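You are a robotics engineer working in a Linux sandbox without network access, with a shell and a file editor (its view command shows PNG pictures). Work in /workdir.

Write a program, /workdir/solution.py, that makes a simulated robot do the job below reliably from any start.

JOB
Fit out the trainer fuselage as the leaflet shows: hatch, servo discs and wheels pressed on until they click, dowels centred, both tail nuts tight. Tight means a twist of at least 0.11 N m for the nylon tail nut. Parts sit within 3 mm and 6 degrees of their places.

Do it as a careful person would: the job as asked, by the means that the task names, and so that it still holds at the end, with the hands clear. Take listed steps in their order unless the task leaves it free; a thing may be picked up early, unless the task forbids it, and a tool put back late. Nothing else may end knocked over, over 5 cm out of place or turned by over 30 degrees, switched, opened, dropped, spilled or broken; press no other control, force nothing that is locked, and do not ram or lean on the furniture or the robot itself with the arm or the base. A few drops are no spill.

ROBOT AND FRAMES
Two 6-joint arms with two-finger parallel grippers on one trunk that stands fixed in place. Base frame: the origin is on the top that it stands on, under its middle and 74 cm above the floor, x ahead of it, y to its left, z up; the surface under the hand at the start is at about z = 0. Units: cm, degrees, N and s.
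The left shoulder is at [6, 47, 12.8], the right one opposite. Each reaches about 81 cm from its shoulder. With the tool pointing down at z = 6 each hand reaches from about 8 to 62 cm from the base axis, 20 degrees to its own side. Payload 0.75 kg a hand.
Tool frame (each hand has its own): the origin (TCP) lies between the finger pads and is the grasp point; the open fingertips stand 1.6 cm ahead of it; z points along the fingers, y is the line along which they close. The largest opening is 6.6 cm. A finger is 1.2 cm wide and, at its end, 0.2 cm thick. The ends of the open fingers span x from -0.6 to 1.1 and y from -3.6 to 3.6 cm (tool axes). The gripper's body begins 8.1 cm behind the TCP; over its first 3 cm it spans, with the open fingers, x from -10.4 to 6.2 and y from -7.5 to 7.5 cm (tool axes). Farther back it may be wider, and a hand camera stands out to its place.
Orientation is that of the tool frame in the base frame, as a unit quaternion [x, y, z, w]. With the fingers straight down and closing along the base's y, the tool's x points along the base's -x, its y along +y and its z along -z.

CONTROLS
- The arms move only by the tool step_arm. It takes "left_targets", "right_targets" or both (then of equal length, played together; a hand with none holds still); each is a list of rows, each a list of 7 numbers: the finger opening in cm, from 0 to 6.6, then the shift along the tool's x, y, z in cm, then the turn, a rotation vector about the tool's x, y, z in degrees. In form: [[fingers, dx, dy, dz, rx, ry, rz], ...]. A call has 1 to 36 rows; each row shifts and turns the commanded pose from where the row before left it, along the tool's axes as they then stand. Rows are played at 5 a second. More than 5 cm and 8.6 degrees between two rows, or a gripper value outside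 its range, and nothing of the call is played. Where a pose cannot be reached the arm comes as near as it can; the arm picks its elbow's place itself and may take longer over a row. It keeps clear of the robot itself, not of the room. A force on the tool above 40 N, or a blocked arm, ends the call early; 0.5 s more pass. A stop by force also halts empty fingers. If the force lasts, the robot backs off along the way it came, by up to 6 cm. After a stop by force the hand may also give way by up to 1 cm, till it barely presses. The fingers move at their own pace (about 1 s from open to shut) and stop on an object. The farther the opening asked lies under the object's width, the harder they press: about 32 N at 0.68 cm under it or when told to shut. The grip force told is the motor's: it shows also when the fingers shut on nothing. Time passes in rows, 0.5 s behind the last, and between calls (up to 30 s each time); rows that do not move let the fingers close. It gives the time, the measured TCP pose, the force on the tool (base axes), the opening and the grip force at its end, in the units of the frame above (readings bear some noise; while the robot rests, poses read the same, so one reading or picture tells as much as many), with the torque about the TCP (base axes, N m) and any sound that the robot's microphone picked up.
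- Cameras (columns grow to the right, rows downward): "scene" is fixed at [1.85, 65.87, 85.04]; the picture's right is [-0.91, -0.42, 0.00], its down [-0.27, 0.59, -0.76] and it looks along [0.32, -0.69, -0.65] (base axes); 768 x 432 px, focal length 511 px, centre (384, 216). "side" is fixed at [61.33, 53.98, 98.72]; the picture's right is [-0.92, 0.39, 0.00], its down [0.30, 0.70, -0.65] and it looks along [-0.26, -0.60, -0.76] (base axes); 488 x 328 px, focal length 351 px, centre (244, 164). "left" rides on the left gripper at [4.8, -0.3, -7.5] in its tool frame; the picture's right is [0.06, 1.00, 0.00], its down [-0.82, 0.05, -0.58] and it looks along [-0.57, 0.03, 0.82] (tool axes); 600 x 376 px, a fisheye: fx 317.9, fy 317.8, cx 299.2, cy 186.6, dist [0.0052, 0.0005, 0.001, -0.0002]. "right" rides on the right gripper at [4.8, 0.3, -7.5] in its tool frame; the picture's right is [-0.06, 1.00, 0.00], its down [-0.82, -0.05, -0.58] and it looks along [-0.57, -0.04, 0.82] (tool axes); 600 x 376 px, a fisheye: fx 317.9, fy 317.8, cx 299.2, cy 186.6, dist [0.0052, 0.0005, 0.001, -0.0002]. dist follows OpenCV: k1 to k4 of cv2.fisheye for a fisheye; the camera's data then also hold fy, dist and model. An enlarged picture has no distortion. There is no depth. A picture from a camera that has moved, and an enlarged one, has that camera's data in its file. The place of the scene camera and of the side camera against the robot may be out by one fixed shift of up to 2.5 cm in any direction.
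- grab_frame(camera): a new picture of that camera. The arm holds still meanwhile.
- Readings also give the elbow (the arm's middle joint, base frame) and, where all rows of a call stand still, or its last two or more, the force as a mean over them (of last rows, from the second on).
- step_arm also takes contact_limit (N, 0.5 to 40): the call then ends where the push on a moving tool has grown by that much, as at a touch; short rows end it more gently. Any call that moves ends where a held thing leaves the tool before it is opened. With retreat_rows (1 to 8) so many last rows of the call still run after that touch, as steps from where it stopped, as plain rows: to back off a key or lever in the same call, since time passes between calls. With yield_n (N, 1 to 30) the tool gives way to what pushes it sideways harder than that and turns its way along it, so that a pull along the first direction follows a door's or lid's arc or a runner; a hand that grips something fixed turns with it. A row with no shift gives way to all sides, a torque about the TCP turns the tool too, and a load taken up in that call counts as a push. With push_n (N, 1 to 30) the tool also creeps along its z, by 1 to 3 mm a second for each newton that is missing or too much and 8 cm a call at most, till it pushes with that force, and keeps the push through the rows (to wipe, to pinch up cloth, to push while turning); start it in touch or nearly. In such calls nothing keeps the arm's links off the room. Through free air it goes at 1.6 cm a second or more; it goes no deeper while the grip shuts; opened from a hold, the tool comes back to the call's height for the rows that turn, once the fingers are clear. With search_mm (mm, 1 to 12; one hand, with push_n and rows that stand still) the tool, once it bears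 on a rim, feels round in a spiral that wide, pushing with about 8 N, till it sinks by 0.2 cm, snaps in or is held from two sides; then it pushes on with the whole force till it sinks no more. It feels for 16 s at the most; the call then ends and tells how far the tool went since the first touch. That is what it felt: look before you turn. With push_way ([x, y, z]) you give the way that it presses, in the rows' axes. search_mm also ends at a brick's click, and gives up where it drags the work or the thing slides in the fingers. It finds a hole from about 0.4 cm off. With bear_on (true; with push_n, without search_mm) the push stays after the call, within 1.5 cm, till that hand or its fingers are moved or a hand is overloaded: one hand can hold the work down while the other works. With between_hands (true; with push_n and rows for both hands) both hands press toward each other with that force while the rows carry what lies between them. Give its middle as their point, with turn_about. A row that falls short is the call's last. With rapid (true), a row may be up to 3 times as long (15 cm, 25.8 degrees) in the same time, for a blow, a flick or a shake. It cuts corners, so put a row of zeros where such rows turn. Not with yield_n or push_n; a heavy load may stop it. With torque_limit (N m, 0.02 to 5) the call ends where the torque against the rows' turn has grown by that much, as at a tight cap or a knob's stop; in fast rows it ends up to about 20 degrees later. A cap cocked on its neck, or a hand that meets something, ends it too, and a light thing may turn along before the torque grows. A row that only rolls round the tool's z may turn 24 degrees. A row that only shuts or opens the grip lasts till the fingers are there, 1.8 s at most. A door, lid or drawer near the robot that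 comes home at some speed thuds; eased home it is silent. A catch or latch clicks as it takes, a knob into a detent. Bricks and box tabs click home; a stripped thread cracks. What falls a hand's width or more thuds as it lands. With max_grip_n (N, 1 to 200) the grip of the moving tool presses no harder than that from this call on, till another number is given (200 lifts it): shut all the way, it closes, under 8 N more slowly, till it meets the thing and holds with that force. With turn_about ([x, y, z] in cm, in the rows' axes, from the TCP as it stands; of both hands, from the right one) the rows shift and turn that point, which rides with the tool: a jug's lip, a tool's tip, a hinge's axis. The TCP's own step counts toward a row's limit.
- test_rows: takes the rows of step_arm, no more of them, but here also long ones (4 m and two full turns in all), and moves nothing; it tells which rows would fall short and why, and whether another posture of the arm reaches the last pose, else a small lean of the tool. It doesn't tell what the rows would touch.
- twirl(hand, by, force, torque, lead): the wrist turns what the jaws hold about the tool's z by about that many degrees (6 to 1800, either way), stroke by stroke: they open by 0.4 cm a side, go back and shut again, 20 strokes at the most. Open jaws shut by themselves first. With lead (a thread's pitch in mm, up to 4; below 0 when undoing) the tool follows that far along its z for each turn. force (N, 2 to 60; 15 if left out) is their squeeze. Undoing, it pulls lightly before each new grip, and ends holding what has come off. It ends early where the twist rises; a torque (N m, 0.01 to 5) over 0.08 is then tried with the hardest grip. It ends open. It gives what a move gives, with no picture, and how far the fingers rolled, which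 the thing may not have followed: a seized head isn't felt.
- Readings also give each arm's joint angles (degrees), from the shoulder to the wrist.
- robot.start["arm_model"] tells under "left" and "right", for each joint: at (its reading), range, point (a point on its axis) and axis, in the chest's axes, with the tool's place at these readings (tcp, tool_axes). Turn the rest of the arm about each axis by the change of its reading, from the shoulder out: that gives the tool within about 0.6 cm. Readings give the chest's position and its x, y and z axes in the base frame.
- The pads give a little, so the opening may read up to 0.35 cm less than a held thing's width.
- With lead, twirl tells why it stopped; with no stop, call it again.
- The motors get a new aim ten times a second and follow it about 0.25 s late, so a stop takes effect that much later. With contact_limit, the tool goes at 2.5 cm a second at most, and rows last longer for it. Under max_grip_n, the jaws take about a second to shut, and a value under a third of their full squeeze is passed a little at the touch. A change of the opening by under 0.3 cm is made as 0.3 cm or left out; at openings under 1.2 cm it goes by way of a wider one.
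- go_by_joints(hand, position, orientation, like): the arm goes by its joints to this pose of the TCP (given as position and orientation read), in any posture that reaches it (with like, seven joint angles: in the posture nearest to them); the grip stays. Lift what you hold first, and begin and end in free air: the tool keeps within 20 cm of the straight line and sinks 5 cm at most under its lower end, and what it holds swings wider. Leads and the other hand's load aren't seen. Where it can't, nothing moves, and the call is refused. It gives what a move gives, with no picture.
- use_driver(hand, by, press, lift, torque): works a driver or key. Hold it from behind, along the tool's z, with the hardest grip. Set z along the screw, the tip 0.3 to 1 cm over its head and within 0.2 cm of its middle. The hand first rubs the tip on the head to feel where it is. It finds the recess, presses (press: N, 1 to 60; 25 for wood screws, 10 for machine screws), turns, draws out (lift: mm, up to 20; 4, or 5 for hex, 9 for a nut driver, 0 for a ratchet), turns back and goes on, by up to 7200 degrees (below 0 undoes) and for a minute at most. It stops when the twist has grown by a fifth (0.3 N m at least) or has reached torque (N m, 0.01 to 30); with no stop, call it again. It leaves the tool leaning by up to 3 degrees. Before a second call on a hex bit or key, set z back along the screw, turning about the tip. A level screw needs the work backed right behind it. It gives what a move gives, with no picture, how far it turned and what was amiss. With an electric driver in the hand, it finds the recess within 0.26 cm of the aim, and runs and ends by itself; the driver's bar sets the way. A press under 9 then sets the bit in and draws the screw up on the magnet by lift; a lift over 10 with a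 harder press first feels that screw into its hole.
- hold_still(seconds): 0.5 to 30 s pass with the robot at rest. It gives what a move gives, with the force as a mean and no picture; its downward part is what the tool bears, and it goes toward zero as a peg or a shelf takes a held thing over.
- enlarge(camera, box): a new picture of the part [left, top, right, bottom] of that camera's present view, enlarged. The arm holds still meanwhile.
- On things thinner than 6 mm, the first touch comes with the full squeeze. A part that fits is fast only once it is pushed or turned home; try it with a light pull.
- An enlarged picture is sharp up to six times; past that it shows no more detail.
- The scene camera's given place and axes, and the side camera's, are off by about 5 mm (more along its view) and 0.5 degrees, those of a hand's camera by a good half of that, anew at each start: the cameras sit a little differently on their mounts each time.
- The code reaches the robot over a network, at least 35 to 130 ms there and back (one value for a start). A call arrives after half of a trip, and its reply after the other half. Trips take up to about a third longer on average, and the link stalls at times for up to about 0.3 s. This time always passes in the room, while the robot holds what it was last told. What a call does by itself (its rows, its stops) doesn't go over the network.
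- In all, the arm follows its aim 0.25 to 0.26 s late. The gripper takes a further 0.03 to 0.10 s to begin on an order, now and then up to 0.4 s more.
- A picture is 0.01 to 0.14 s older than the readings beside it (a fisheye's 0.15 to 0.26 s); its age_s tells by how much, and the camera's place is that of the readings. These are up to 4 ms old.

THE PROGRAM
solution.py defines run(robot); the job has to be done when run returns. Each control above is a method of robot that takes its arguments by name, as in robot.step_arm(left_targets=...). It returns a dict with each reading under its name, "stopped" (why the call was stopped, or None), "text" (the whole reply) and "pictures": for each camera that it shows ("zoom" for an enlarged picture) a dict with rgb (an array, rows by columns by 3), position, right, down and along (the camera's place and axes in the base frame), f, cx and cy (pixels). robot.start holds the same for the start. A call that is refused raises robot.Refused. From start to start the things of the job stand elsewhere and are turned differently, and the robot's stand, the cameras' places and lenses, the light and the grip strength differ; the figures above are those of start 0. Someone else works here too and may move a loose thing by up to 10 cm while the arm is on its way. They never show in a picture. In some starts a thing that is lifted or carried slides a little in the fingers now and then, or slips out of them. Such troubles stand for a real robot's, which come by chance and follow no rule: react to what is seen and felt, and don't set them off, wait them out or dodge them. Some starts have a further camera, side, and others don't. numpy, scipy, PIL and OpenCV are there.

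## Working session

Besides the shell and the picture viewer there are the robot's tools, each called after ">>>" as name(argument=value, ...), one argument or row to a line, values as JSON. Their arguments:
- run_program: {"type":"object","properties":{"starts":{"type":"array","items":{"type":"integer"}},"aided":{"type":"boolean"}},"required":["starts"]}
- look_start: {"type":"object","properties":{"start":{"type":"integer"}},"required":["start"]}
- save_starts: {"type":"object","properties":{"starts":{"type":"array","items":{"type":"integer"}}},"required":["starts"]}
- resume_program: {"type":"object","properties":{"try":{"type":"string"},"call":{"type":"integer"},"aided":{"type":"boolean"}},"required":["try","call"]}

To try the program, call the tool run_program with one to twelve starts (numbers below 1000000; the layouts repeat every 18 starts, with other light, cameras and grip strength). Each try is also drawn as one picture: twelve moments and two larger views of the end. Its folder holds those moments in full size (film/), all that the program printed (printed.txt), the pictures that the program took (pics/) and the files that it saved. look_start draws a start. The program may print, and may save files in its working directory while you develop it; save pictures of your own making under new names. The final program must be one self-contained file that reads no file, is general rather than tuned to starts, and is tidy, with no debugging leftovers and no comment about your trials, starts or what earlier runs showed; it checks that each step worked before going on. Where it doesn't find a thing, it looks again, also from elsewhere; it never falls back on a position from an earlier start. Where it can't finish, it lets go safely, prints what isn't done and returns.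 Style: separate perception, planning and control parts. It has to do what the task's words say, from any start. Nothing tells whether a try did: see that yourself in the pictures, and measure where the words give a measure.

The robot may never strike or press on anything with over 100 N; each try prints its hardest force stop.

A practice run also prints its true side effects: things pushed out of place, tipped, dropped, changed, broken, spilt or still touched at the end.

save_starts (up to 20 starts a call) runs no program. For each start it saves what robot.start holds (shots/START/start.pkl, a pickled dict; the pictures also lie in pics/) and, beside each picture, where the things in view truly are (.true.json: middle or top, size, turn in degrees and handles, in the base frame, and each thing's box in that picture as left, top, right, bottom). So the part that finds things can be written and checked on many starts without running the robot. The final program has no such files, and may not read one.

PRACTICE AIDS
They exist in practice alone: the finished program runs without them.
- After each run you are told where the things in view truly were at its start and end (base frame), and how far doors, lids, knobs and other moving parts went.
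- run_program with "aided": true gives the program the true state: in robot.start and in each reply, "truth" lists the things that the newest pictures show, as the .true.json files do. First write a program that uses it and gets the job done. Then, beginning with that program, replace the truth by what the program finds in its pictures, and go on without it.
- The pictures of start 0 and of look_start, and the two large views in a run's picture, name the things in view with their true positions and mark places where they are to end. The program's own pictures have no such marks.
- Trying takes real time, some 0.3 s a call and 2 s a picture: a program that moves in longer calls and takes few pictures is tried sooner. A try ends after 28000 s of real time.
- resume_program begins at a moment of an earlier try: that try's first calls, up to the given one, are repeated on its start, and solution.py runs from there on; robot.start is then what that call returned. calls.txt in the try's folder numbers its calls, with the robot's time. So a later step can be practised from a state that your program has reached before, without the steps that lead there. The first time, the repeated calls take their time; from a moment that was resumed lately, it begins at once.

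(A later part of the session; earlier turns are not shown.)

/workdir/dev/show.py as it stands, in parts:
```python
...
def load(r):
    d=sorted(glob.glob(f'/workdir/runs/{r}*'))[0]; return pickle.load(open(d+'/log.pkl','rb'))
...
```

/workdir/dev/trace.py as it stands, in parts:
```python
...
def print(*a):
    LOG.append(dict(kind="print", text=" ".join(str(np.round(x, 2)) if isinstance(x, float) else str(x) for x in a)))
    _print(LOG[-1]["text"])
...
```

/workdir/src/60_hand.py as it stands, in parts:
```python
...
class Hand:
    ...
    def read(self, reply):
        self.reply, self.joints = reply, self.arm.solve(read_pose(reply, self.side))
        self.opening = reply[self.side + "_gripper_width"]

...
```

>>> run_program(
  starts=[0],
)

```text
start 0: the program ran to its end; ended at 288 s after 134 calls; force stops 1, the hardest at 45 N; side effects: none; picture: runs/018_start0/film.png
truly, at the start (base frame, cm): fuel tank middle [38.7, 19.0, 1.9], turned -83.0 degrees; receiver pack middle [27.3, -24.6, 1.4], turned -107.0 degrees; radio receiver middle [31.6, -19.0, 0.9], turned -101.0 degrees; tray servo middle [21.3, -30.7, 2.1], turned -113.0 degrees; tray servo middle [24.6, -38.7, 2.1], turned -91.0 degrees; tray servo middle [32.5, -47.5, 2.1], turned -87.0 degrees; wing dowel middle [29.9, -6.2, 1.9], turned -95.0 degrees; wing dowel middle [29.6, -9.4, 1.9], turned -95.0 degrees; tailplane middle [25.3, -65.3, 2.1], turned -100.0 degrees; tail fin middle [61.1, 17.4, 5.6], turned -122.0 degrees; tank hatch middle [30.8, 5.4, 1.1], turned -84.0 degrees; servo disc middle [29.3, -33.5, 0.5], turned -83.0 degrees; servo disc middle [34.6, -33.6, 0.5], turned -89.0 degrees; servo disc middle [30.9, -39.3, 0.5], turned -101.0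 degrees; nylon tail nut middle [33.5, -54.9, 0.6], turned -64.0 degrees; nylon tail nut middle [19.2, -47.1, 0.6], turned -58.0 degrees
truly, at the end (base frame, cm): fuel tank middle [44.0, -3.6, 10.1], turned -90.0 degrees; receiver pack middle [44.0, -13.5, 11.0], turned -90.0 degrees; radio receiver middle [44.0, -18.5, 11.5], turned -90.0 degrees; tray servo middle [35.4, -17.5, 1.0], turned 146.0 degrees; tray servo middle [24.6, -38.7, 2.1], turned -91.0 degrees; tray servo middle [32.5, -47.5, 2.1], turned -87.0 degrees; wing dowel middle [29.9, -6.2, 1.9], turned -95.0 degrees; wing dowel middle [29.6, -9.4, 1.9], turned -95.0 degrees; tailplane middle [25.3, -65.3, 2.1], turned -100.0 degrees; tail fin middle [61.1, 17.4, 5.6], turned -122.0 degrees; tank hatch middle [44.0, -3.8, 13.7], turned -90.0 degrees; servo disc middle [29.3, -33.5, 0.5], turned -83.0 degrees; servo disc middle [34.6, -33.6, 0.5], turned -89.0 degrees; servo disc middle [30.9, -39.3, 0.5], turned -101.0 degrees; nylon tail nut middle [33.5, -54.9, 0.6], turned -64.0 degrees; nylon tail nut middle [19.2, -47.1, 0.6], turned -58.0 degrees
[] [44.52  2.29 89.94]
tank it is not where it was
tank grip miss [ 0.11 -0.01 -0.06] width -0.12
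None miss [-0.01  0.07 -0.06] 
None seen 0.93 [-0.03  0.14 -0.11] 0.71 24.08
tank grip miss [ 0.05 -0.04 -0.11] width -0.12
tank miss [ 0.17  0.09 -0.06] 
tank seen 0.92 [ 0.06  0.03 -0.  ] 0.65 0.56
hatch grip miss [ 0.25 -0.13  0.  ] width -0.12
hatch miss [0.07 0.05 0.22] 
hatch pressed [ 0.16 -0.07  0.07] 
hatch seen 0.82 [-0.02  0.01  0.06] 0.03 -179.72
battery pack the arm was stopped on its way
battery pack grip miss [-0.06 -0.03 -0.01] width -0.08
battery pack miss [ 0.03  0.02 -0.02] 
battery pack seen 0.97 [-0.01  0.03 -0.23] 1.17 0.02
receiver grip miss [-0.07  0.15 -0.12] width -0.13
receiver miss [0.06 0.01 0.1 ] 
receiver seen 0.89 [ 0.05 -0.02  0.16] 0.87 0.1
servo grip miss [-0.07  0.12 -0.07] width -0.1
lobals().get("experiment", _run)(robot)
    ~~~~~~~~~~~~~~~~~~~~~~~~~~~~~~~~~^^^^^^^
  File "solution.py", line 1648, in experiment
    job.fit_part(seat)
    ~~~~~~~~~~~~^^^^^^
  File "solution.py", line 1581, in fit_part
    self.insert(self.hands[plan.side], plan)
    ~~~~~~~~~~~^^^^^^^^^^^^^^^^^^^^^^^^^^^^^
  File "solution.py", line 1550, in insert
    self.move(hand, tool(seat.clear))
    ~~~~~~~~~^^^^^^^^^^^^^^^^^^^^^^^^
  File "solution.py", line 1466, in move
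    self.go(hand, joints, opening)
    ~~~~~~~^^^^^^^^^^^^^^^^^^^^^^^
  File "solution.py", line 1456, in go
    hand.travel(self.planner.route(hand.side, hand.joints, joints, balls, hand.load))
    ~~~~~~~~~~~^^^^^^^^^^^^^^^^^^^^^^^^^^^^^^^^^^^^^^^^^^^^^^^^^^^^^^^^^^^^^^^^^^^^^^
  File "solution.py", line 1397, in travel
    raise Trouble("the arm was stopped on its way")
<run_path>.Trouble: the arm was stopped on its way

real 306 cpu 37
```

```bash
cd /workdir && python dev/show.py 018 39 | cut -c1-200 | grep -v "fit s.*fuselage" | sed -n 1,200p | cut -c1-175 | awk 'NR<8 || /stopp|hatch|servo|set_fingers/ || NR>150' | head -90; python - <<'EOF'
exec(open('/workdir/dev/show.py').read().split("if __name__")[0])
L=load('018')
for i,l in enumerate(L):
    if l['kind']=='play' and (not l['ok'] or 'push_n' in l['options']): print(i,l['reply']['stopped'],[k for k in l['reply'] if not k.startswith(('left','right','chest'))],[x for x in l['reply']['text'].split('\n') if not x.startswith(('left','right','chest'))])
EOF
```

```text
39 >> [] [44.52  2.29 89.94]
134 None ['stopped', 'text', 't', 'heard'] ['t: 190.9', 'heard: snap']
145 stopped in row 2 (right hand): the force on the tool passed its limit at 45 N (the readings are from after the stop); the commanded pose is now the measured one ['stopped', 'text', 't', 'stops so far', 'stopped in row 2 (right hand)'] ['t: 199.5', 'stops so far: 1, the hardest at 45 N', 'stopped in row 2 (right hand): the force on the tool passed its limit at 45 N (the readings are from after the stop); the commanded pose is now the measured one']
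229 stopped in row 13 (right hand): the held thing left the tool; the commanded pose is now the measured one ['stopped', 'text', 't', 'heard', 'stops so far', 'stopped in row 13 (right hand)'] ['t: 288.3', 'heard: thud', 'stops so far: 1, the hardest at 45 N', 'stopped in row 13 (right hand): the held thing left the tool; the commanded pose is now the measured one']Traceback (most recent call last):
  File "/workdir/dev/show.py", line 30, in <module>
    else: text(L,*map(int,sys.argv[2:]))
          ~~~~^^^^^^^^^^^^^^^^^^^^^^^^^^
  File "/workdir/dev/show.py", line 20, in text
    print(i,f"t{r['t']} {s[0]} {by} n{l['n']}",l['options'] or '','tip',apply(T,[.3,0,1.6]),'lag',l['joints']-l['aim'],''.join('-+'[w] for w in l['ways']),'F',np.array(r[s+'_force']),f"o{r[s+'_gripper_width']}",r['stopped'] or '',r.get('sound') or '')
                                                                                                                       ~~~~~~~^^^^^^^^^^^^^^^^^^^^^^^^^^^^
  File "/workdir/dev/show.py", line 20, in <genexpr>
    print(i,f"t{r['t']} {s[0]} {by} n{l['n']}",l['options'] or '','tip',apply(T,[.3,0,1.6]),'lag',l['joints']-l['aim'],''.join('-+'[w] for w in l['ways']),'F',np.array(r[s+'_force']),f"o{r[s+'_gripper_width']}",r['stopped'] or '',r.get('sound') or '')
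                                                                                                                               ~~~~^^^
TypeError: string indices must be integers, not 'numpy.float64'
```

View /workdir/runs/018_start0/film.png

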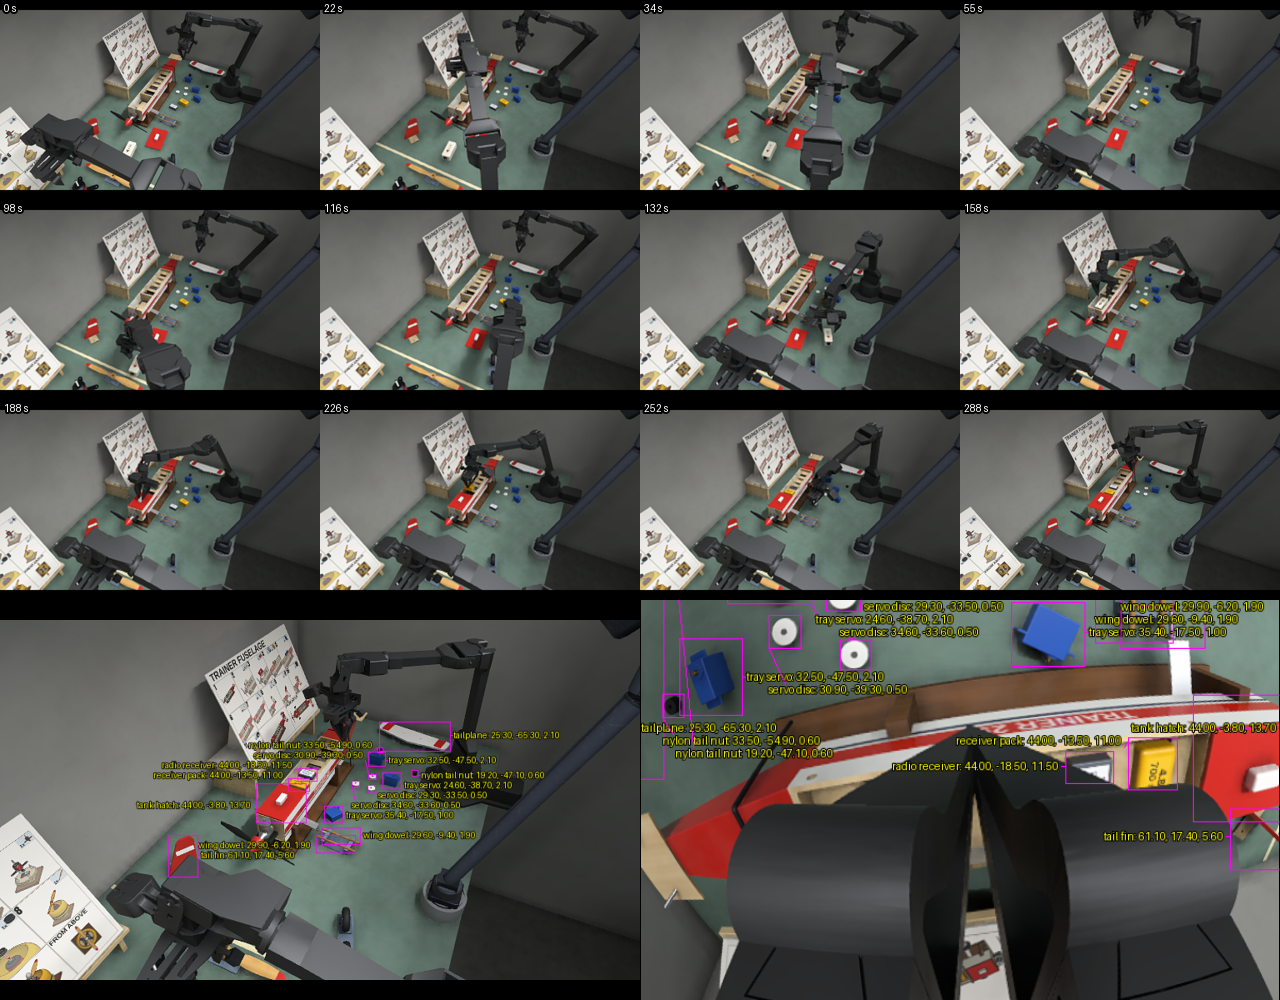

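```bash
cd /workdir && ls . src dev && wc -l src/*.py && cat src/70_job.py src/60_hand.py
```

```text
.:
__pycache__
body.py
build.sh
dev
devlib.py
montage.py
pics
runs
shots
solution.py
src
start0
v

dev:
010_start0.pkl
010_start18.pkl
ba0.py
cal.pkl
cal0.py
common.py
det.py
disc.pkl
dowel.pkl
err.py
err2.py
err3.py
err6.pkl
feas.py
fin.pkl
fing.py
fus.pkl
fus.py
fus2.pkl
fus2.py
grip.py
hatch.pkl
lab.py
mkscenes.py
nut.pkl
pack.pkl
parts.py
plantest.py
poses6.pkl
receiver.pkl
scene0.pkl
scene1.pkl
scene10.pkl
scene11.pkl
scene13.pkl
scene14.pkl
scene2.pkl
scene3.pkl
scene4.pkl
scene5.pkl
scene6.pkl
scene7.pkl
scene8.pkl
scene9.pkl
servo.pkl
show.py
tailplane.pkl
tank.pkl
trace.py
wave.py
wheels.pkl
x1.py
x2.py
x3.py

src:
10_geometry.py
15_arm.py
20_solids.py
30_shapes.py
32_parts.py
40_fit.py
42_detect.py
44_calibration.py
46_scene.py
50_room.py
52_grips.py
54_plan.py
60_hand.py
70_job.py
  103 src/10_geometry.py
   58 src/15_arm.py
  108 src/20_solids.py
   65 src/30_shapes.py
   75 src/32_parts.py
  208 src/40_fit.py
  175 src/42_detect.py
   95 src/44_calibration.py
  130 src/46_scene.py
   67 src/50_room.py
   81 src/52_grips.py
  158 src/54_plan.py
  112 src/60_hand.py
  157 src/70_job.py
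 1592 total


# ======================================================================================================
# THE JOB
# ======================================================================================================
WIDE, CLOSE = [95, 0, 505, 10], [100, 0, 500, 200]
FUSELAGE_VIEWS = [("right", (-25, 2, 10)), ("right", (-50, 0, 10)), ("left", (-6, 2, 10))]
TABLE_VIEWS = [(14, -9), (15, 12), (14, 27), (-6, 22), (-26, 22), (-46, 21), (-65, 14), (-66, -2)]


class Job:
    def __init__(self, robot):
        self.robot, self.calibration, self.scene = robot, Calibration(robot.start), Scene()
        self.planner = Planner(self.calibration, self.scene)
        self.hands = {side: Hand(robot, self.calibration, side) for side in SIDES}

    # ---- moving and looking
    def go(self, hand, joints, opening=None):
        hand.fingers = hand.fingers if opening is None else opening
        balls = hand.balls() if opening is None else np.vstack([hand.balls(), hand.balls(opening)])
        hand.travel(self.planner.route(hand.side, hand.joints, joints, balls, hand.load))

    def move(self, hand, tool, opening=None):
        """Takes a tool to a pose, after sending the other arm home."""
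        for other in self.hands.values():
            if other is not hand and np.abs(other.joints - PARKED[other.side]).max() > 5:
                self.go(other, PARKED[other.side])
        joints = self.calibration.joints(hand.side, tool)
        if np.isnan(joints).any():
            raise Trouble("out of reach")
        self.go(hand, joints, opening)

    def look(self, hand, box):
        return Sight(self.calibration, hand.side, self.robot.enlarge(camera=hand.side, box=box)["pictures"]["zoom"], hand.opening)

    def look_at(self, point, sides=SIDES, distance=38):
        side, tool = self.planner.view(np.array(point, float), distance, sides)
        self.move(self.hands[side], tool, MAX_OPENING)
        return self.look(self.hands[side], WIDE)

    # ---- finding things
    def survey(self):
        picture = Picture(self.robot.start["pictures"]["scene"])
        colouring = Colouring(picture, inverse(self.calibration.fuselage) @ picture.camera)
        self.calibration.move_fuselage(notice_fuselage(colouring, (24, 15, 20)))
        sights = []
        for side, point in FUSELAGE_VIEWS:
            sight = self.look_at(point, [side], 34)
            sight.fix_on_fingers()
            if not sights:
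                self.calibration.move_fuselage(notice_fuselage(sight.colouring(), (9, 6, 4), sight.hand()))
            if not sight.fix_on_fuselage():
                raise Trouble("the fuselage was not found")
            sights.append(sight)
        sights = []
        for x, y in TABLE_VIEWS:
            sights.append(self.look_at((x, y, 0), ["left" if x > -15 else "right"]))
            sights[-1].fix_on_fuselage()
        for thing in self.scene.adopt([thing for sight in sights for thing in sight.candidates(KIT)]):
            self.scene.stands += placed(thing.kind.stand, thing.pose)

    def update_from(self, sight):
        """Forgets the loose things that a picture should show and doesn't, and takes in the missing ones that it shows."""
        sight.fix_on_fuselage(self.scene.solids())
        for thing in list(self.scene.loose):
            if sight.shows(thing):
                seen = sight.measure(thing, thing.leeway(0.2, 2), self.scene.solids(thing))
                if seen.quality < 0.5:
                    self.scene.loose.remove(thing)
        self.scene.adopt(sight.candidates([kind for kind in KIT if self.scene.missing(kind)]))

    def find_again(self, thing):
        """Looks for a thing that has moved: first where it was, then farther and farther from there."""
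        if thing in self.scene.loose:
            self.scene.loose.remove(thing)
        last = thing.centre[:2]
        for x, y in [last, *sorted(TABLE_VIEWS, key=lambda view: np.linalg.norm(view - last))]:
            self.update_from(self.look_at((x, y, 0)))
            if not self.scene.missing(thing.kind):
                return

    # ---- picking up
    def pick(self, plan):
        hand, thing, grip = self.hands[plan.side], plan.thing, plan.grip
        back = approach_distance(thing.kind, grip)
        self.move(hand, plan.pick(back), grip.open)
        thing.pose = plan.lying
        seen = self.look(hand, CLOSE).measure(thing, thing.leeway(0.4, 4), self.scene.solids(thing))
        if seen.quality < 0.6:
            raise Trouble("it is not where it was")
        thing.pose = plan.lying = seen.pose
        hand.home_in(plan.pick(back - 2), plan.pick()[:3, 2], (0, 0, 1.6), 0.15)
        hand.stroke(plan.pick(back - 2), plan.pick(), 0.7)
        hand.set_fingers(0)
        print(thing.kind.name, "grip miss", hand.miss(plan.pick(), (0.3, 0, 1.6)), "width", hand.opening - grip.width)
        if abs(hand.opening - grip.width + 0.15) > 0.4:
            raise Trouble("the fingers missed it")
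        hand.load, hand.hold = thing, inverse(hand.tool) @ thing.pose
        hand.slide(shift(z=2.5) @ hand.tool)

    # ---- putting in
    def take_bearings(self, hand):
        sight, kind = self.look(hand, CLOSE), hand.load.kind
        others = self.scene.solids(hand.load)
        held = sight.measure_held(kind, hand.hold, doubt(0.15, 2.5, shift(0.3, 0, 1.2)), others)
        if held.quality < 0.5:
            raise Trouble("it is not in the hand as it was")
        hand.hold = held.pose
        sight.fix_on_fuselage(others)
        return sight

    def insert(self, hand, plan):
        seat = plan.seat
        tool = lambda before: seat.before(before) @ plan.seated @ inverse(hand.hold)
        self.move(hand, tool(seat.clear))
        self.take_bearings(hand)
        hand.home_in(tool(seat.depth + 0.4), seat.way, hand.hold[:3, 3], 0.1)
        self.take_bearings(hand)
        if np.linalg.norm(np.cross(hand.miss(tool(seat.depth + 0.4), hand.hold[:3, 3]), seat.way)) > 0.04:
            hand.home_in(tool(seat.depth + 0.4), seat.way, hand.hold[:3, 3], 0.05)
        hand.stroke(tool(seat.depth + 0.4), tool(-0.15))
        print(seat.name, "miss", hand.miss(tool(0), hand.hold[:3, 3]), hand.reply["text"].split("t: ")[0][:200])
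        if seat.press:
            way = hand.tool[:3, :3].T @ seat.way
            hand.play([hand.command] * 10, push_n=seat.press, push_way=[float(v) for v in way])
            print(seat.name, "pressed", hand.miss(tool(0), hand.hold[:3, 3]), hand.reply["text"].split("t: ")[0][:300])
        thing, thing.pose = hand.load, hand.tool @ hand.hold
        hand.set_fingers(plan.grip.loose)
        hand.load = None
        hand.slide(hand.tool @ shift(z=-approach_distance(seat.kind, plan.grip)))
        sight = self.look(hand, CLOSE)
        sight.fix_on_fuselage(self.scene.solids())
        seen = sight.measure(thing, doubt(0.2, 2.5, pose(thing.centre)), self.scene.solids(thing))
        thing.pose = seen.pose
        print(seat.name, "seen", seen.quality, seen.pose[:3, 3] - seat.pose[:3, 3], lean(seen.pose), heading(seen.pose))

    def fit_part(self, seat):
        for _ in range(4):
            plan = self.planner.choose([thing for thing in self.scene.loose if thing.kind is seat.kind], seat)
            try:
                self.pick(plan)
            except Trouble as trouble:
                print(seat.name, trouble)
                self.find_again(plan.thing)
                continue
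            self.insert(self.hands[plan.side], plan)
            if plan.seat is seat:
                self.scene.loose.remove(plan.thing)
                self.scene.fitted.append(plan.thing)
                return


def run(robot):
    job = Job(robot)
    job.survey()
    for seat in SEATS:
        job.fit_part(seat)


# ======================================================================================================
# CONTROL: one arm. Its soft joints sag, and trail their aims by an amount that depends on the way they last went.
# ======================================================================================================
def signs(values):
    return np.where(values > 0, 1, -1)


class Hand:
    def __init__(self, robot, calibration, side):
        self.robot, self.calibration, self.side, self.arm = robot, calibration, side, calibration.arms[side]
        self.ways, self.bias, self.fingers = np.zeros(6), np.zeros(6), MAX_OPENING
        self.load, self.hold = None, None
        self.read(robot.start)
        self.renew_command()

    def read(self, reply):
        self.reply, self.joints = reply, self.arm.solve(read_pose(reply, self.side))
        self.opening = reply[self.side + "_gripper_width"]

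    @property
    def tool(self):
        return self.calibration.tool(self.side, self.joints)

    def balls(self, opening=None):
        fingers = hand_balls(self.opening if opening is None else opening)
        return np.vstack([fingers, moved_balls(self.hold, SKINS[self.load.kind])]) if self.load else fingers

    def lag(self, joints, ways):
        upper, fore, hand = np.sin(np.radians([joints[1] + self.arm.bend, joints[1] + joints[2], joints[1] + joints[2] + joints[4]]))
        sag = np.array([0, 0.8 * upper + 0.65 * fore + 0.15 * hand, 0.52 * fore + 0.35 * hand, 0, 0.2 * hand, 0])
        return sag + self.bias - ways * np.array([0.34, 0.17 + 0.47 * abs(sag[1]), 0.45, 0.15, 0.15, 0.2])

    def renew_command(self):
        """Gives the arm, in free air, a known command that keeps it where it is."""
        self.ways, self.bias = np.zeros(6), np.zeros(6)
        self.command = self.arm.tool(self.joints - self.lag(self.joints, self.ways))
        self.read(self.robot.go_by_joints(hand=self.side, position=self.command[:3, 3].tolist(),
                                          orientation=Rotation.from_matrix(self.command[:3, :3]).as_quat().tolist()))

    def play(self, poses, **options):
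        """Sends poses (as the robot reads them) in rows; tells whether all of them were played."""
        rows = []
        for goal in poses:
            start = self.command
            count = int(max(np.linalg.norm(goal[:3, 3] - start[:3, 3]) / 4.8, angle_between(start, goal) / 8.3)) + 1
            for n in range(1, count + 1):
                step, self.command = inverse(self.command) @ blend(start, goal, n / count), blend(start, goal, n / count)
                rows.append([float(v) for v in (self.fingers, *step[:3, 3], *np.degrees(turn_vector(step)))])
        for first in range(0, len(rows), 36):
            self.read(self.robot.step_arm(**{self.side + "_targets": rows[first:first + 36]}, **options))
            if self.reply["stopped"] or "out of reach" in self.reply["text"]:
                self.command = read_pose(self.reply, self.side)
                return False
        return True

    def follow(self, path, **options):
        """Has the joints themselves follow a path of readings, and come to rest."""
        poses = []
        for before, after in zip(path, path[1:]):
            self.ways = np.where(np.abs(after - before) > 0.02, signs(after - before), self.ways)
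            poses.append(self.arm.tool(after - self.lag(after, self.ways)))
        return self.play(poses + poses[-1:], **options)

    def travel(self, corners):
        """Goes by way of corners in joint space, slowly near both ends."""
        marks = np.r_[0, np.cumsum([self.arm.sweep(*pair) for pair in zip(corners, corners[1:])])]
        stops = [0.0]
        while stops[-1] < marks[-1]:
            stops.append(stops[-1] + min(3.6, 1.2 + 0.5 * stops[-1], 0.7 + 0.35 * (marks[-1] - stops[-1])))
        stops = np.array(stops) * marks[-1] / max(stops[-1], 1e-9)
        if len(stops) > 1 and not self.follow(np.array([np.interp(stops, marks, joint) for joint in np.transpose(corners)]).T):
            raise Trouble("the arm was stopped on its way")

    def line(self, start, goal, step):
        count = int(max(np.linalg.norm(goal[:3, 3] - start[:3, 3]), angle_between(start, goal) / 4) / step) + 1
        path = self.calibration.joints(self.side, np.array([blend(start, goal, n / count) for n in range(count + 1)]))
        if np.isnan(path).any():
            raise Trouble("out of reach")
        return path

    def slide(self, goal, step=1.0):
        """Moves the tool in a straight line through free air."""
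        if not self.follow(self.line(self.tool, goal, step)):
            raise Trouble("the arm was stopped on its way")

    def stroke(self, start, goal, step=0.4, **options):
        """Goes on from where the tool has homed in, perhaps into touch."""
        return self.follow(self.line(start, goal, step), **options)

    def miss(self, goal, point):
        return apply(self.tool, point) - apply(goal, point)

    def home_in(self, goal, way, point, tolerance):
        """Comes to a pose along `way`, each joint from the side that going on calls for, until a point of the tool is there."""
        far, near, end, onward = self.calibration.joints(self.side, np.array([pose(d * way) @ goal for d in (-0.9, -0.3, 0, 1)]))
        ways = signs(onward - end)
        near = end - ways * np.maximum(ways * (end - near), 0)
        begin = near - ways * np.maximum(ways * (near - far), 0.45)
        for _ in range(3):
            lead = np.linspace(self.joints, begin, int(self.arm.sweep(self.joints, begin) / 1.2) + 2)
            if np.isnan(lead).any() or not self.follow(np.vstack([lead, begin, np.linspace(begin, near, 4)[1:], end])):
                raise Trouble("the arm was stopped on its way")
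            self.bias = np.clip(self.bias + self.joints - end, -1.5, 1.5)
            miss = self.miss(goal, point)
            if np.linalg.norm(miss - 0.7 * (miss @ way) * way) < tolerance:
                break

    def set_fingers(self, opening):
        self.fingers = float(np.clip(opening, 0, MAX_OPENING))
        self.play([self.command])
```

```bash
cd /workdir && cat src/52_grips.py src/54_plan.py
```

```text
# ======================================================================================================
# PLANNING: how parts are held and where they go
# ======================================================================================================
MAX_OPENING = 6.6


class Grip:
    """A pose of the tool in a part's frame. The fingertips go `depth` past the point; they close along the part's y
    turned by `yaw`, and the tool is tilted about that line. `cost` tells how much less sure the hold is."""

    def __init__(self, point, yaw, tilt, width, depth=0.0, cost=0.0, slant=0.0):
        self.tool = pose(point) @ spin("z", yaw) @ spin("x", slant) @ spin("y", 180 - tilt) @ shift(-0.3, 0, depth - 1.6)
        self.width, self.cost = width, cost + (tilt / 45) ** 2
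        self.open, self.loose = min(MAX_OPENING, width + 1.6), min(MAX_OPENING, max(width + 0.7, 1.3))


def upright_grips(point, yaw, width, steepest=45, cost=0.0):
    """Grips from above, either way round, with the lowest corner of the fingertips at the point's height."""
    return [Grip(point + 0.5 * abs(np.sin(np.radians(tilt))) * UP, yaw + turn, tilt, width, cost=cost)
            for turn in (0, 180) for tilt in np.arange(-steepest, steepest + 1, 7.5)]


def tailplane_grips():
    return [Grip((x, side * y, 0.3), yaw, tilt, width, 0.75 + 0.05 * abs(slant), cost + abs(slant) / 5, slant)
            for x, y, width, cost in ((-0.32, 9.5, 5.95, 0), (-0.45, 11, 5.7, 0.5)) for side in (1, -1) for yaw in (90, 270)
            for tilt in (-30, -15, 0, 15, 30) for slant in (-14, -7, 0, 7, 14)]


GRIPS = {
    TANK: upright_grips((0, 0, 2.4), 0, 4.0),
    HATCH: upright_grips((0, 0, 1.15), 0, 1.6) + upright_grips((0, 0, 1.15), 90, 3.4, 37.5, 0.3),
    PACK: upright_grips((0, 0, 1.9), 90, 3.0),
    RECEIVER: upright_grips((0, 0, 1.0), 90, 2.8),
    SERVO: upright_grips((0, 0, 2.75), 90, 2.0),
    DISC: upright_grips((0, 0, 0.15), 0, 2.4, 30),
    DOWEL: [Grip((0, 5.2, 0), 270, tilt, 0.6, 0.5) for tilt in range(0, 61, 10)],
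    TAILPLANE: tailplane_grips(),
    FIN: upright_grips((-0.5, 0, 4.0), 0, 0.52) + [Grip((0, side * 3.7, 0.2), 180 + side * 90 + turn, tilt * (1 - turn / 90), 4.0, 0, 1)
                                                   for side in (1, -1) for turn in (0, 180) for tilt in (30, 40, 50)],
    NUT: upright_grips((0, 0, 0.25), 0, 1.8, 0),
    WHEEL: [Grip((0, 0, 0), 90, tilt, 2 * WHEEL_RADIUS, 1.0) for tilt in range(-30, 31, 4)],
}


def likenesses(kind):
    """The turns after which a part is as it was."""
    if kind in (DOWEL, WHEEL):
        return np.array([spin("z", flip) @ spin("y", roll) for flip in (0, 180) for roll in range(-75, 76, 5 if kind is WHEEL else 75)])
    return np.array([spin("z", turn) for turn in range(0, 360, kind.period or 15)])


class Seat:
    """A part's place. It goes in along `way`, is guided over the last `depth` and in the open from `clear` before it."""

    def __init__(self, name, kind, position, depth, clear, way=-UP, press=0.0):
        self.name, self.kind, self.pose, self.way = name, kind, pose(position), np.array(way, float)
        self.depth, self.clear, self.press = depth, clear, press

    def before(self, distance):
        return pose(-distance * self.way)


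SERVO_SEAT = TRAY - FLANGE
SEATS = [
    Seat("tank", TANK, (-6.85, 0, BAY_FLOOR), 0.7, 5.8),
    Seat("hatch", HATCH, (-6.25, 0, RIM - 0.48), 0.48, 2.5, press=20),
    Seat("battery pack", PACK, (POCKETS[0][0], 0, 9.6), 1.8, 4.3),
    Seat("receiver", RECEIVER, (POCKETS[1][0], 0, 10.5), 0.9, 3.4),
    *[Seat(f"servo {n}", SERVO, (POCKETS[n + 1][0], 0, SERVO_SEAT), FLANGE, 5.0) for n in (1, 2, 3)],
    *[Seat(f"servo disc {n}", DISC, (POCKETS[n + 1][0], SHAFT_Y, SERVO_SEAT + 3.8), 0.4, 2.0, press=15) for n in (1, 2, 3)],
    *[Seat(f"{name} dowel", DOWEL, (x, 0, DOWEL_HEIGHT), 4 + DOWEL_HALF_LENGTH, 11.5, (0, -1, 0))
      for name, x in zip(("front", "rear"), DOWEL_HOLES)],
    Seat("tailplane", TAILPLANE, (STUD_X, 0, TAIL_SEAT), STUD_TOP - TAIL_SEAT, 3.8),
    Seat("fin", FIN, (STUD_X, 0, TAIL_SEAT + 0.6), STUD_TOP - TAIL_SEAT - 0.6, 3.2),
    *[Seat(f"{name} tail nut", NUT, (STUD_X, side * STUD_Y, TAIL_SEAT + 1), STUD_TOP - TAIL_SEAT - 1, 2.8)
      for name, side in zip(SIDES, (1, -1))],
    *[Seat(f"{name} wheel", WHEEL, (AXLE_X, side * (COLLAR_Y + WHEEL_HALF_WIDTH), AXLE_Z), AXLE_END - COLLAR_Y, 3.0, (0, -side, 0), 20)
      for name, side in zip(SIDES, (1, -1))],
]


# ======================================================================================================
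# PLANNING: grasps, views and routes
# ======================================================================================================
PARKED = {"left": np.array([0, -28, 104, 0, 100, 0.0]), "right": np.array([15, -28, 104, 0, 100, 0.0])}
SKINS = {kind: skin(kind.solids, 0.4 + kind.radius / 15) for kind in KIT}


class Trouble(Exception):
    """Something did not go as planned."""


class Plan:
    """A hand and a grip, with the poses that the part is deemed to have where it lies and where it goes."""

    def __init__(self, cost, side, grip, thing, lying, seat, seated):
        self.cost, self.side, self.grip = cost, side, grip
        self.thing, self.lying, self.seat, self.seated = thing, lying, seat, seated

    def pick(self, back=0.0):
        return self.lying @ self.grip.tool @ shift(z=-back)


def approach_distance(kind, grip):
    """How far the tool has to draw back for its fingertips to be well clear of the part."""
    points = apply(inverse(grip.tool), SKINS[kind][:, :3])
    return 1.6 - points[np.abs(points[:, 0]) < 2, 2].min() + 2.5


class Planner:
    def __init__(self, calibration, scene):
        self.calibration, self.scene = calibration, scene

    def room(self, without=None, more=(), table=0.0):
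        """Everything in the way, with the robot's mast and the feet of its arms; the table may be deemed lower."""
        robot = [rod(5.8, "z", (0, 0), (0, 9), "black", sides=12), rod(2.6, "z", (0, 0), (0, 110), "black", sides=8)]
        robot += [rod(radius, "z", arm.shoulder[:2], (0, top), "black", sides=12)
                  for arm in self.calibration.arms.values() for radius, top in ((11, 2.5), (7.5, 15))]
        return Room(placed(BENCH[:1], shift(z=table)) + BENCH[1:] + FUSELAGE.solids + self.scene.solids(without) + list(more)
                    + placed(robot, inverse(self.calibration.fuselage)))

    def slack(self, side, tools):
        calibration = self.calibration
        return calibration.arms[side].slack(calibration.joints(side, tools))

    def costs(self, room, stations, openings, least):
        """For each hand the cost of each row of tool poses, by their nearness to joint limits and to things."""
        slack = {side: self.slack(side, stations).min(-1) for side in SIDES}
        gaps = np.full(len(stations), -1.0)
        for index in np.nonzero(np.maximum(*slack.values()) > 3)[0]:
            gaps[index] = 1.0
            for tool in stations[index]:
                if gaps[index] > least:
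                    gaps[index] = room.hand_gap(tool, openings[index], gaps[index])
        tightness = np.where(gaps > least, 3 * (1 - gaps) ** 3, np.inf)
        return {side: tightness + np.where(s > 3, (np.maximum(28 - s, 0) / 11) ** 2, np.inf) for side, s in slack.items()}

    def grip_costs(self, kind, where, room, stations, opening, least):
        """For each hand and grip, the cost and the best of the poses that the part may be deemed to have."""
        poses, grips = where @ likenesses(kind), GRIPS[kind]
        tools = np.array([stations(like @ grip.tool, grip) for grip in grips for like in poses])
        costs = self.costs(room, tools, np.repeat([opening(grip) for grip in grips], len(poses)), least)
        steep = np.degrees(np.arccos(np.clip(-tools[:, 0, 2, 2], -1, 1))) / 90
        costs = {side: (cost + steep ** 2).reshape(len(grips), -1) for side, cost in costs.items()}
        return {side: (cost.min(1), poses[cost.argmin(1)]) for side, cost in costs.items()}

    def pick_costs(self, thing):
        backs = {grip: approach_distance(thing.kind, grip) for grip in GRIPS[thing.kind]}
        stations = lambda tool, grip: [tool, tool @ shift(z=-1.5), tool @ shift(z=-backs[grip]), shift(z=3) @ tool]
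        return self.grip_costs(thing.kind, thing.pose, self.room(thing, table=-0.8), stations, lambda grip: grip.open, 0.1)

    def seat_costs(self, seat):
        stations = lambda tool, grip: [tool, seat.before(seat.depth) @ tool, seat.before(seat.clear) @ tool, tool @ shift(z=-4)]
        return self.grip_costs(seat.kind, seat.pose, self.room(table=-0.8), stations, lambda grip: grip.loose, -0.12)

    @staticmethod
    def join(thing, picks, seat, seats):
        """The best way to take a thing to a seat with one grip."""
        plans = [Plan(picks[side][0][n] + seats[side][0][n] + grip.cost, side, grip, thing, picks[side][1][n], seat, seats[side][1][n])
                 for side in SIDES for n, grip in enumerate(GRIPS[thing.kind])]
        return min(plans, key=lambda plan: plan.cost)

    def choose(self, things, seat):
        """The best plan for one of these things; it may take the thing to a spot on the table for a new grip first."""
        seats, picks = self.seat_costs(seat), {thing: self.pick_costs(thing) for thing in things}
        best = min((self.join(thing, picks[thing], seat, seats) for thing in things), key=lambda plan: plan.cost)
        if best.cost > 9 and not seat.kind.stand:
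            thing, least = min(things, key=lambda t: min(cost.min() for cost, _ in picks[t].values())), best.cost - 3
            for spot in self.free_spots(thing, 30):
                first = self.join(thing, picks[thing], spot, self.seat_costs(spot))
                if first.cost < least:
                    there = Thing(thing.kind, spot.pose)
                    total = first.cost + self.join(there, self.pick_costs(there), seat, seats).cost
                    if total < least:
                        best, least = first, total
        if not np.isfinite(best.cost):
            raise Trouble("no grip reaches both the part and its place")
        return best

    def free_spots(self, thing, count):
        room, spots = self.room(thing, table=-9), []
        for x, y, turn in RANDOM.uniform((-35, 12, -70), (10, 30, 70), (10 * count, 3)):
            spot = Seat(None, thing.kind, (x, y, 0), 0, 2.5)
            spot.pose = spot.pose @ spin("z", turn)
            if len(spots) < count and room.gap(moved_balls(spot.pose, SKINS[thing.kind]), 3) >= 3:
                spots.append(spot)
        return spots

    def view(self, point, distance, sides=SIDES):
        """A hand and a tool pose whose camera looks down on a point."""
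        room, options = self.room(), []
        for side in sides:
            outward = point - apply(inverse(self.calibration.fuselage), self.calibration.arms[side].shoulder)
            for swing, tilt, share in itertools.product((0, -45, 45, -90, 90), range(-10, 51, 10), (1, 0.8)):
                turn = spin("z", np.degrees(np.arctan2(outward[1], outward[0])) + swing) @ spin("y", 180 - tilt)
                tool = pose(point) @ turn @ shift(-4.8, 0, 7.5 - share * distance)
                slack = self.slack(side, tool)
                if slack > 5:
                    options.append(((tilt / 30) ** 2 + abs(swing) / 90 + 4 * (1 - share) + 5 / slack, side, tool))
        for _, side, tool in sorted(options, key=lambda option: option[0]):
            if self.gap(room, side, self.calibration.joints(side, tool), hand_balls(MAX_OPENING), 2.5) >= 2.5:
                return side, tool
        raise Trouble("no view of that place")

    def gap(self, room, side, joints, balls, most):
        links = self.calibration.links(side, joints)
        most = room.gap(moved_balls(links[-1], balls), most)
        return room.gap(arm_balls(links), room.gap(moved_balls(links[-1], BODY_BALLS), most))

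    def route(self, side, start, goal, balls, without=None):
        """Joint readings from start to goal by up to two corners; the margin to things grows from both ends."""
        room, arm = self.room(without), self.calibration.arms[side]
        ends = [(joints, self.gap(room, side, joints, balls, 3)) for joints in (start, goal)]

        def free(first, last, margin):
            count = int(arm.sweep(first, last) / 1.2) + 2
            for joints in np.linspace(first, last, count)[np.argsort(np.arange(count) * 0.618 % 1)]:
                wanted = min(margin, *(gap - 0.15 + 0.08 * margin * arm.sweep(joints, end) for end, gap in ends))
                if self.gap(room, side, joints, balls, wanted) < wanted - 1e-6:
                    return False
            return True

        def corners(end, margin):
            moves = [np.array([0, -lift, fold * lift, 0, (1 - fold) * lift * level, 0])
                     for lift in (5, 10, 17, 25, 35) for fold, level in ((0, 0), (0.5, 0), (0, 1))]
            moves += list(RANDOM.normal((0, -12, 0, 0, 0, 0), (9, 8, 12, 8, 12, 12), (60, 6)))
            found = (end + move for move in moves if arm.slack(end + move) > min(3, arm.slack(end)) and free(end, end + move, margin))
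            return [end] + list(itertools.islice(found, 12))

        for margin in (2.5, 1.5, 0.8, 0.3):
            if free(start, goal, margin):
                return [start, goal]
            pairs = itertools.product(corners(start, margin), corners(goal, margin))
            for first, last in sorted(pairs, key=lambda p: arm.sweep(start, p[0]) + arm.sweep(*p) + arm.sweep(p[1], goal)):
                if free(first, last, margin):
                    return [start, first, last, goal]
        raise Trouble("no free route")
```

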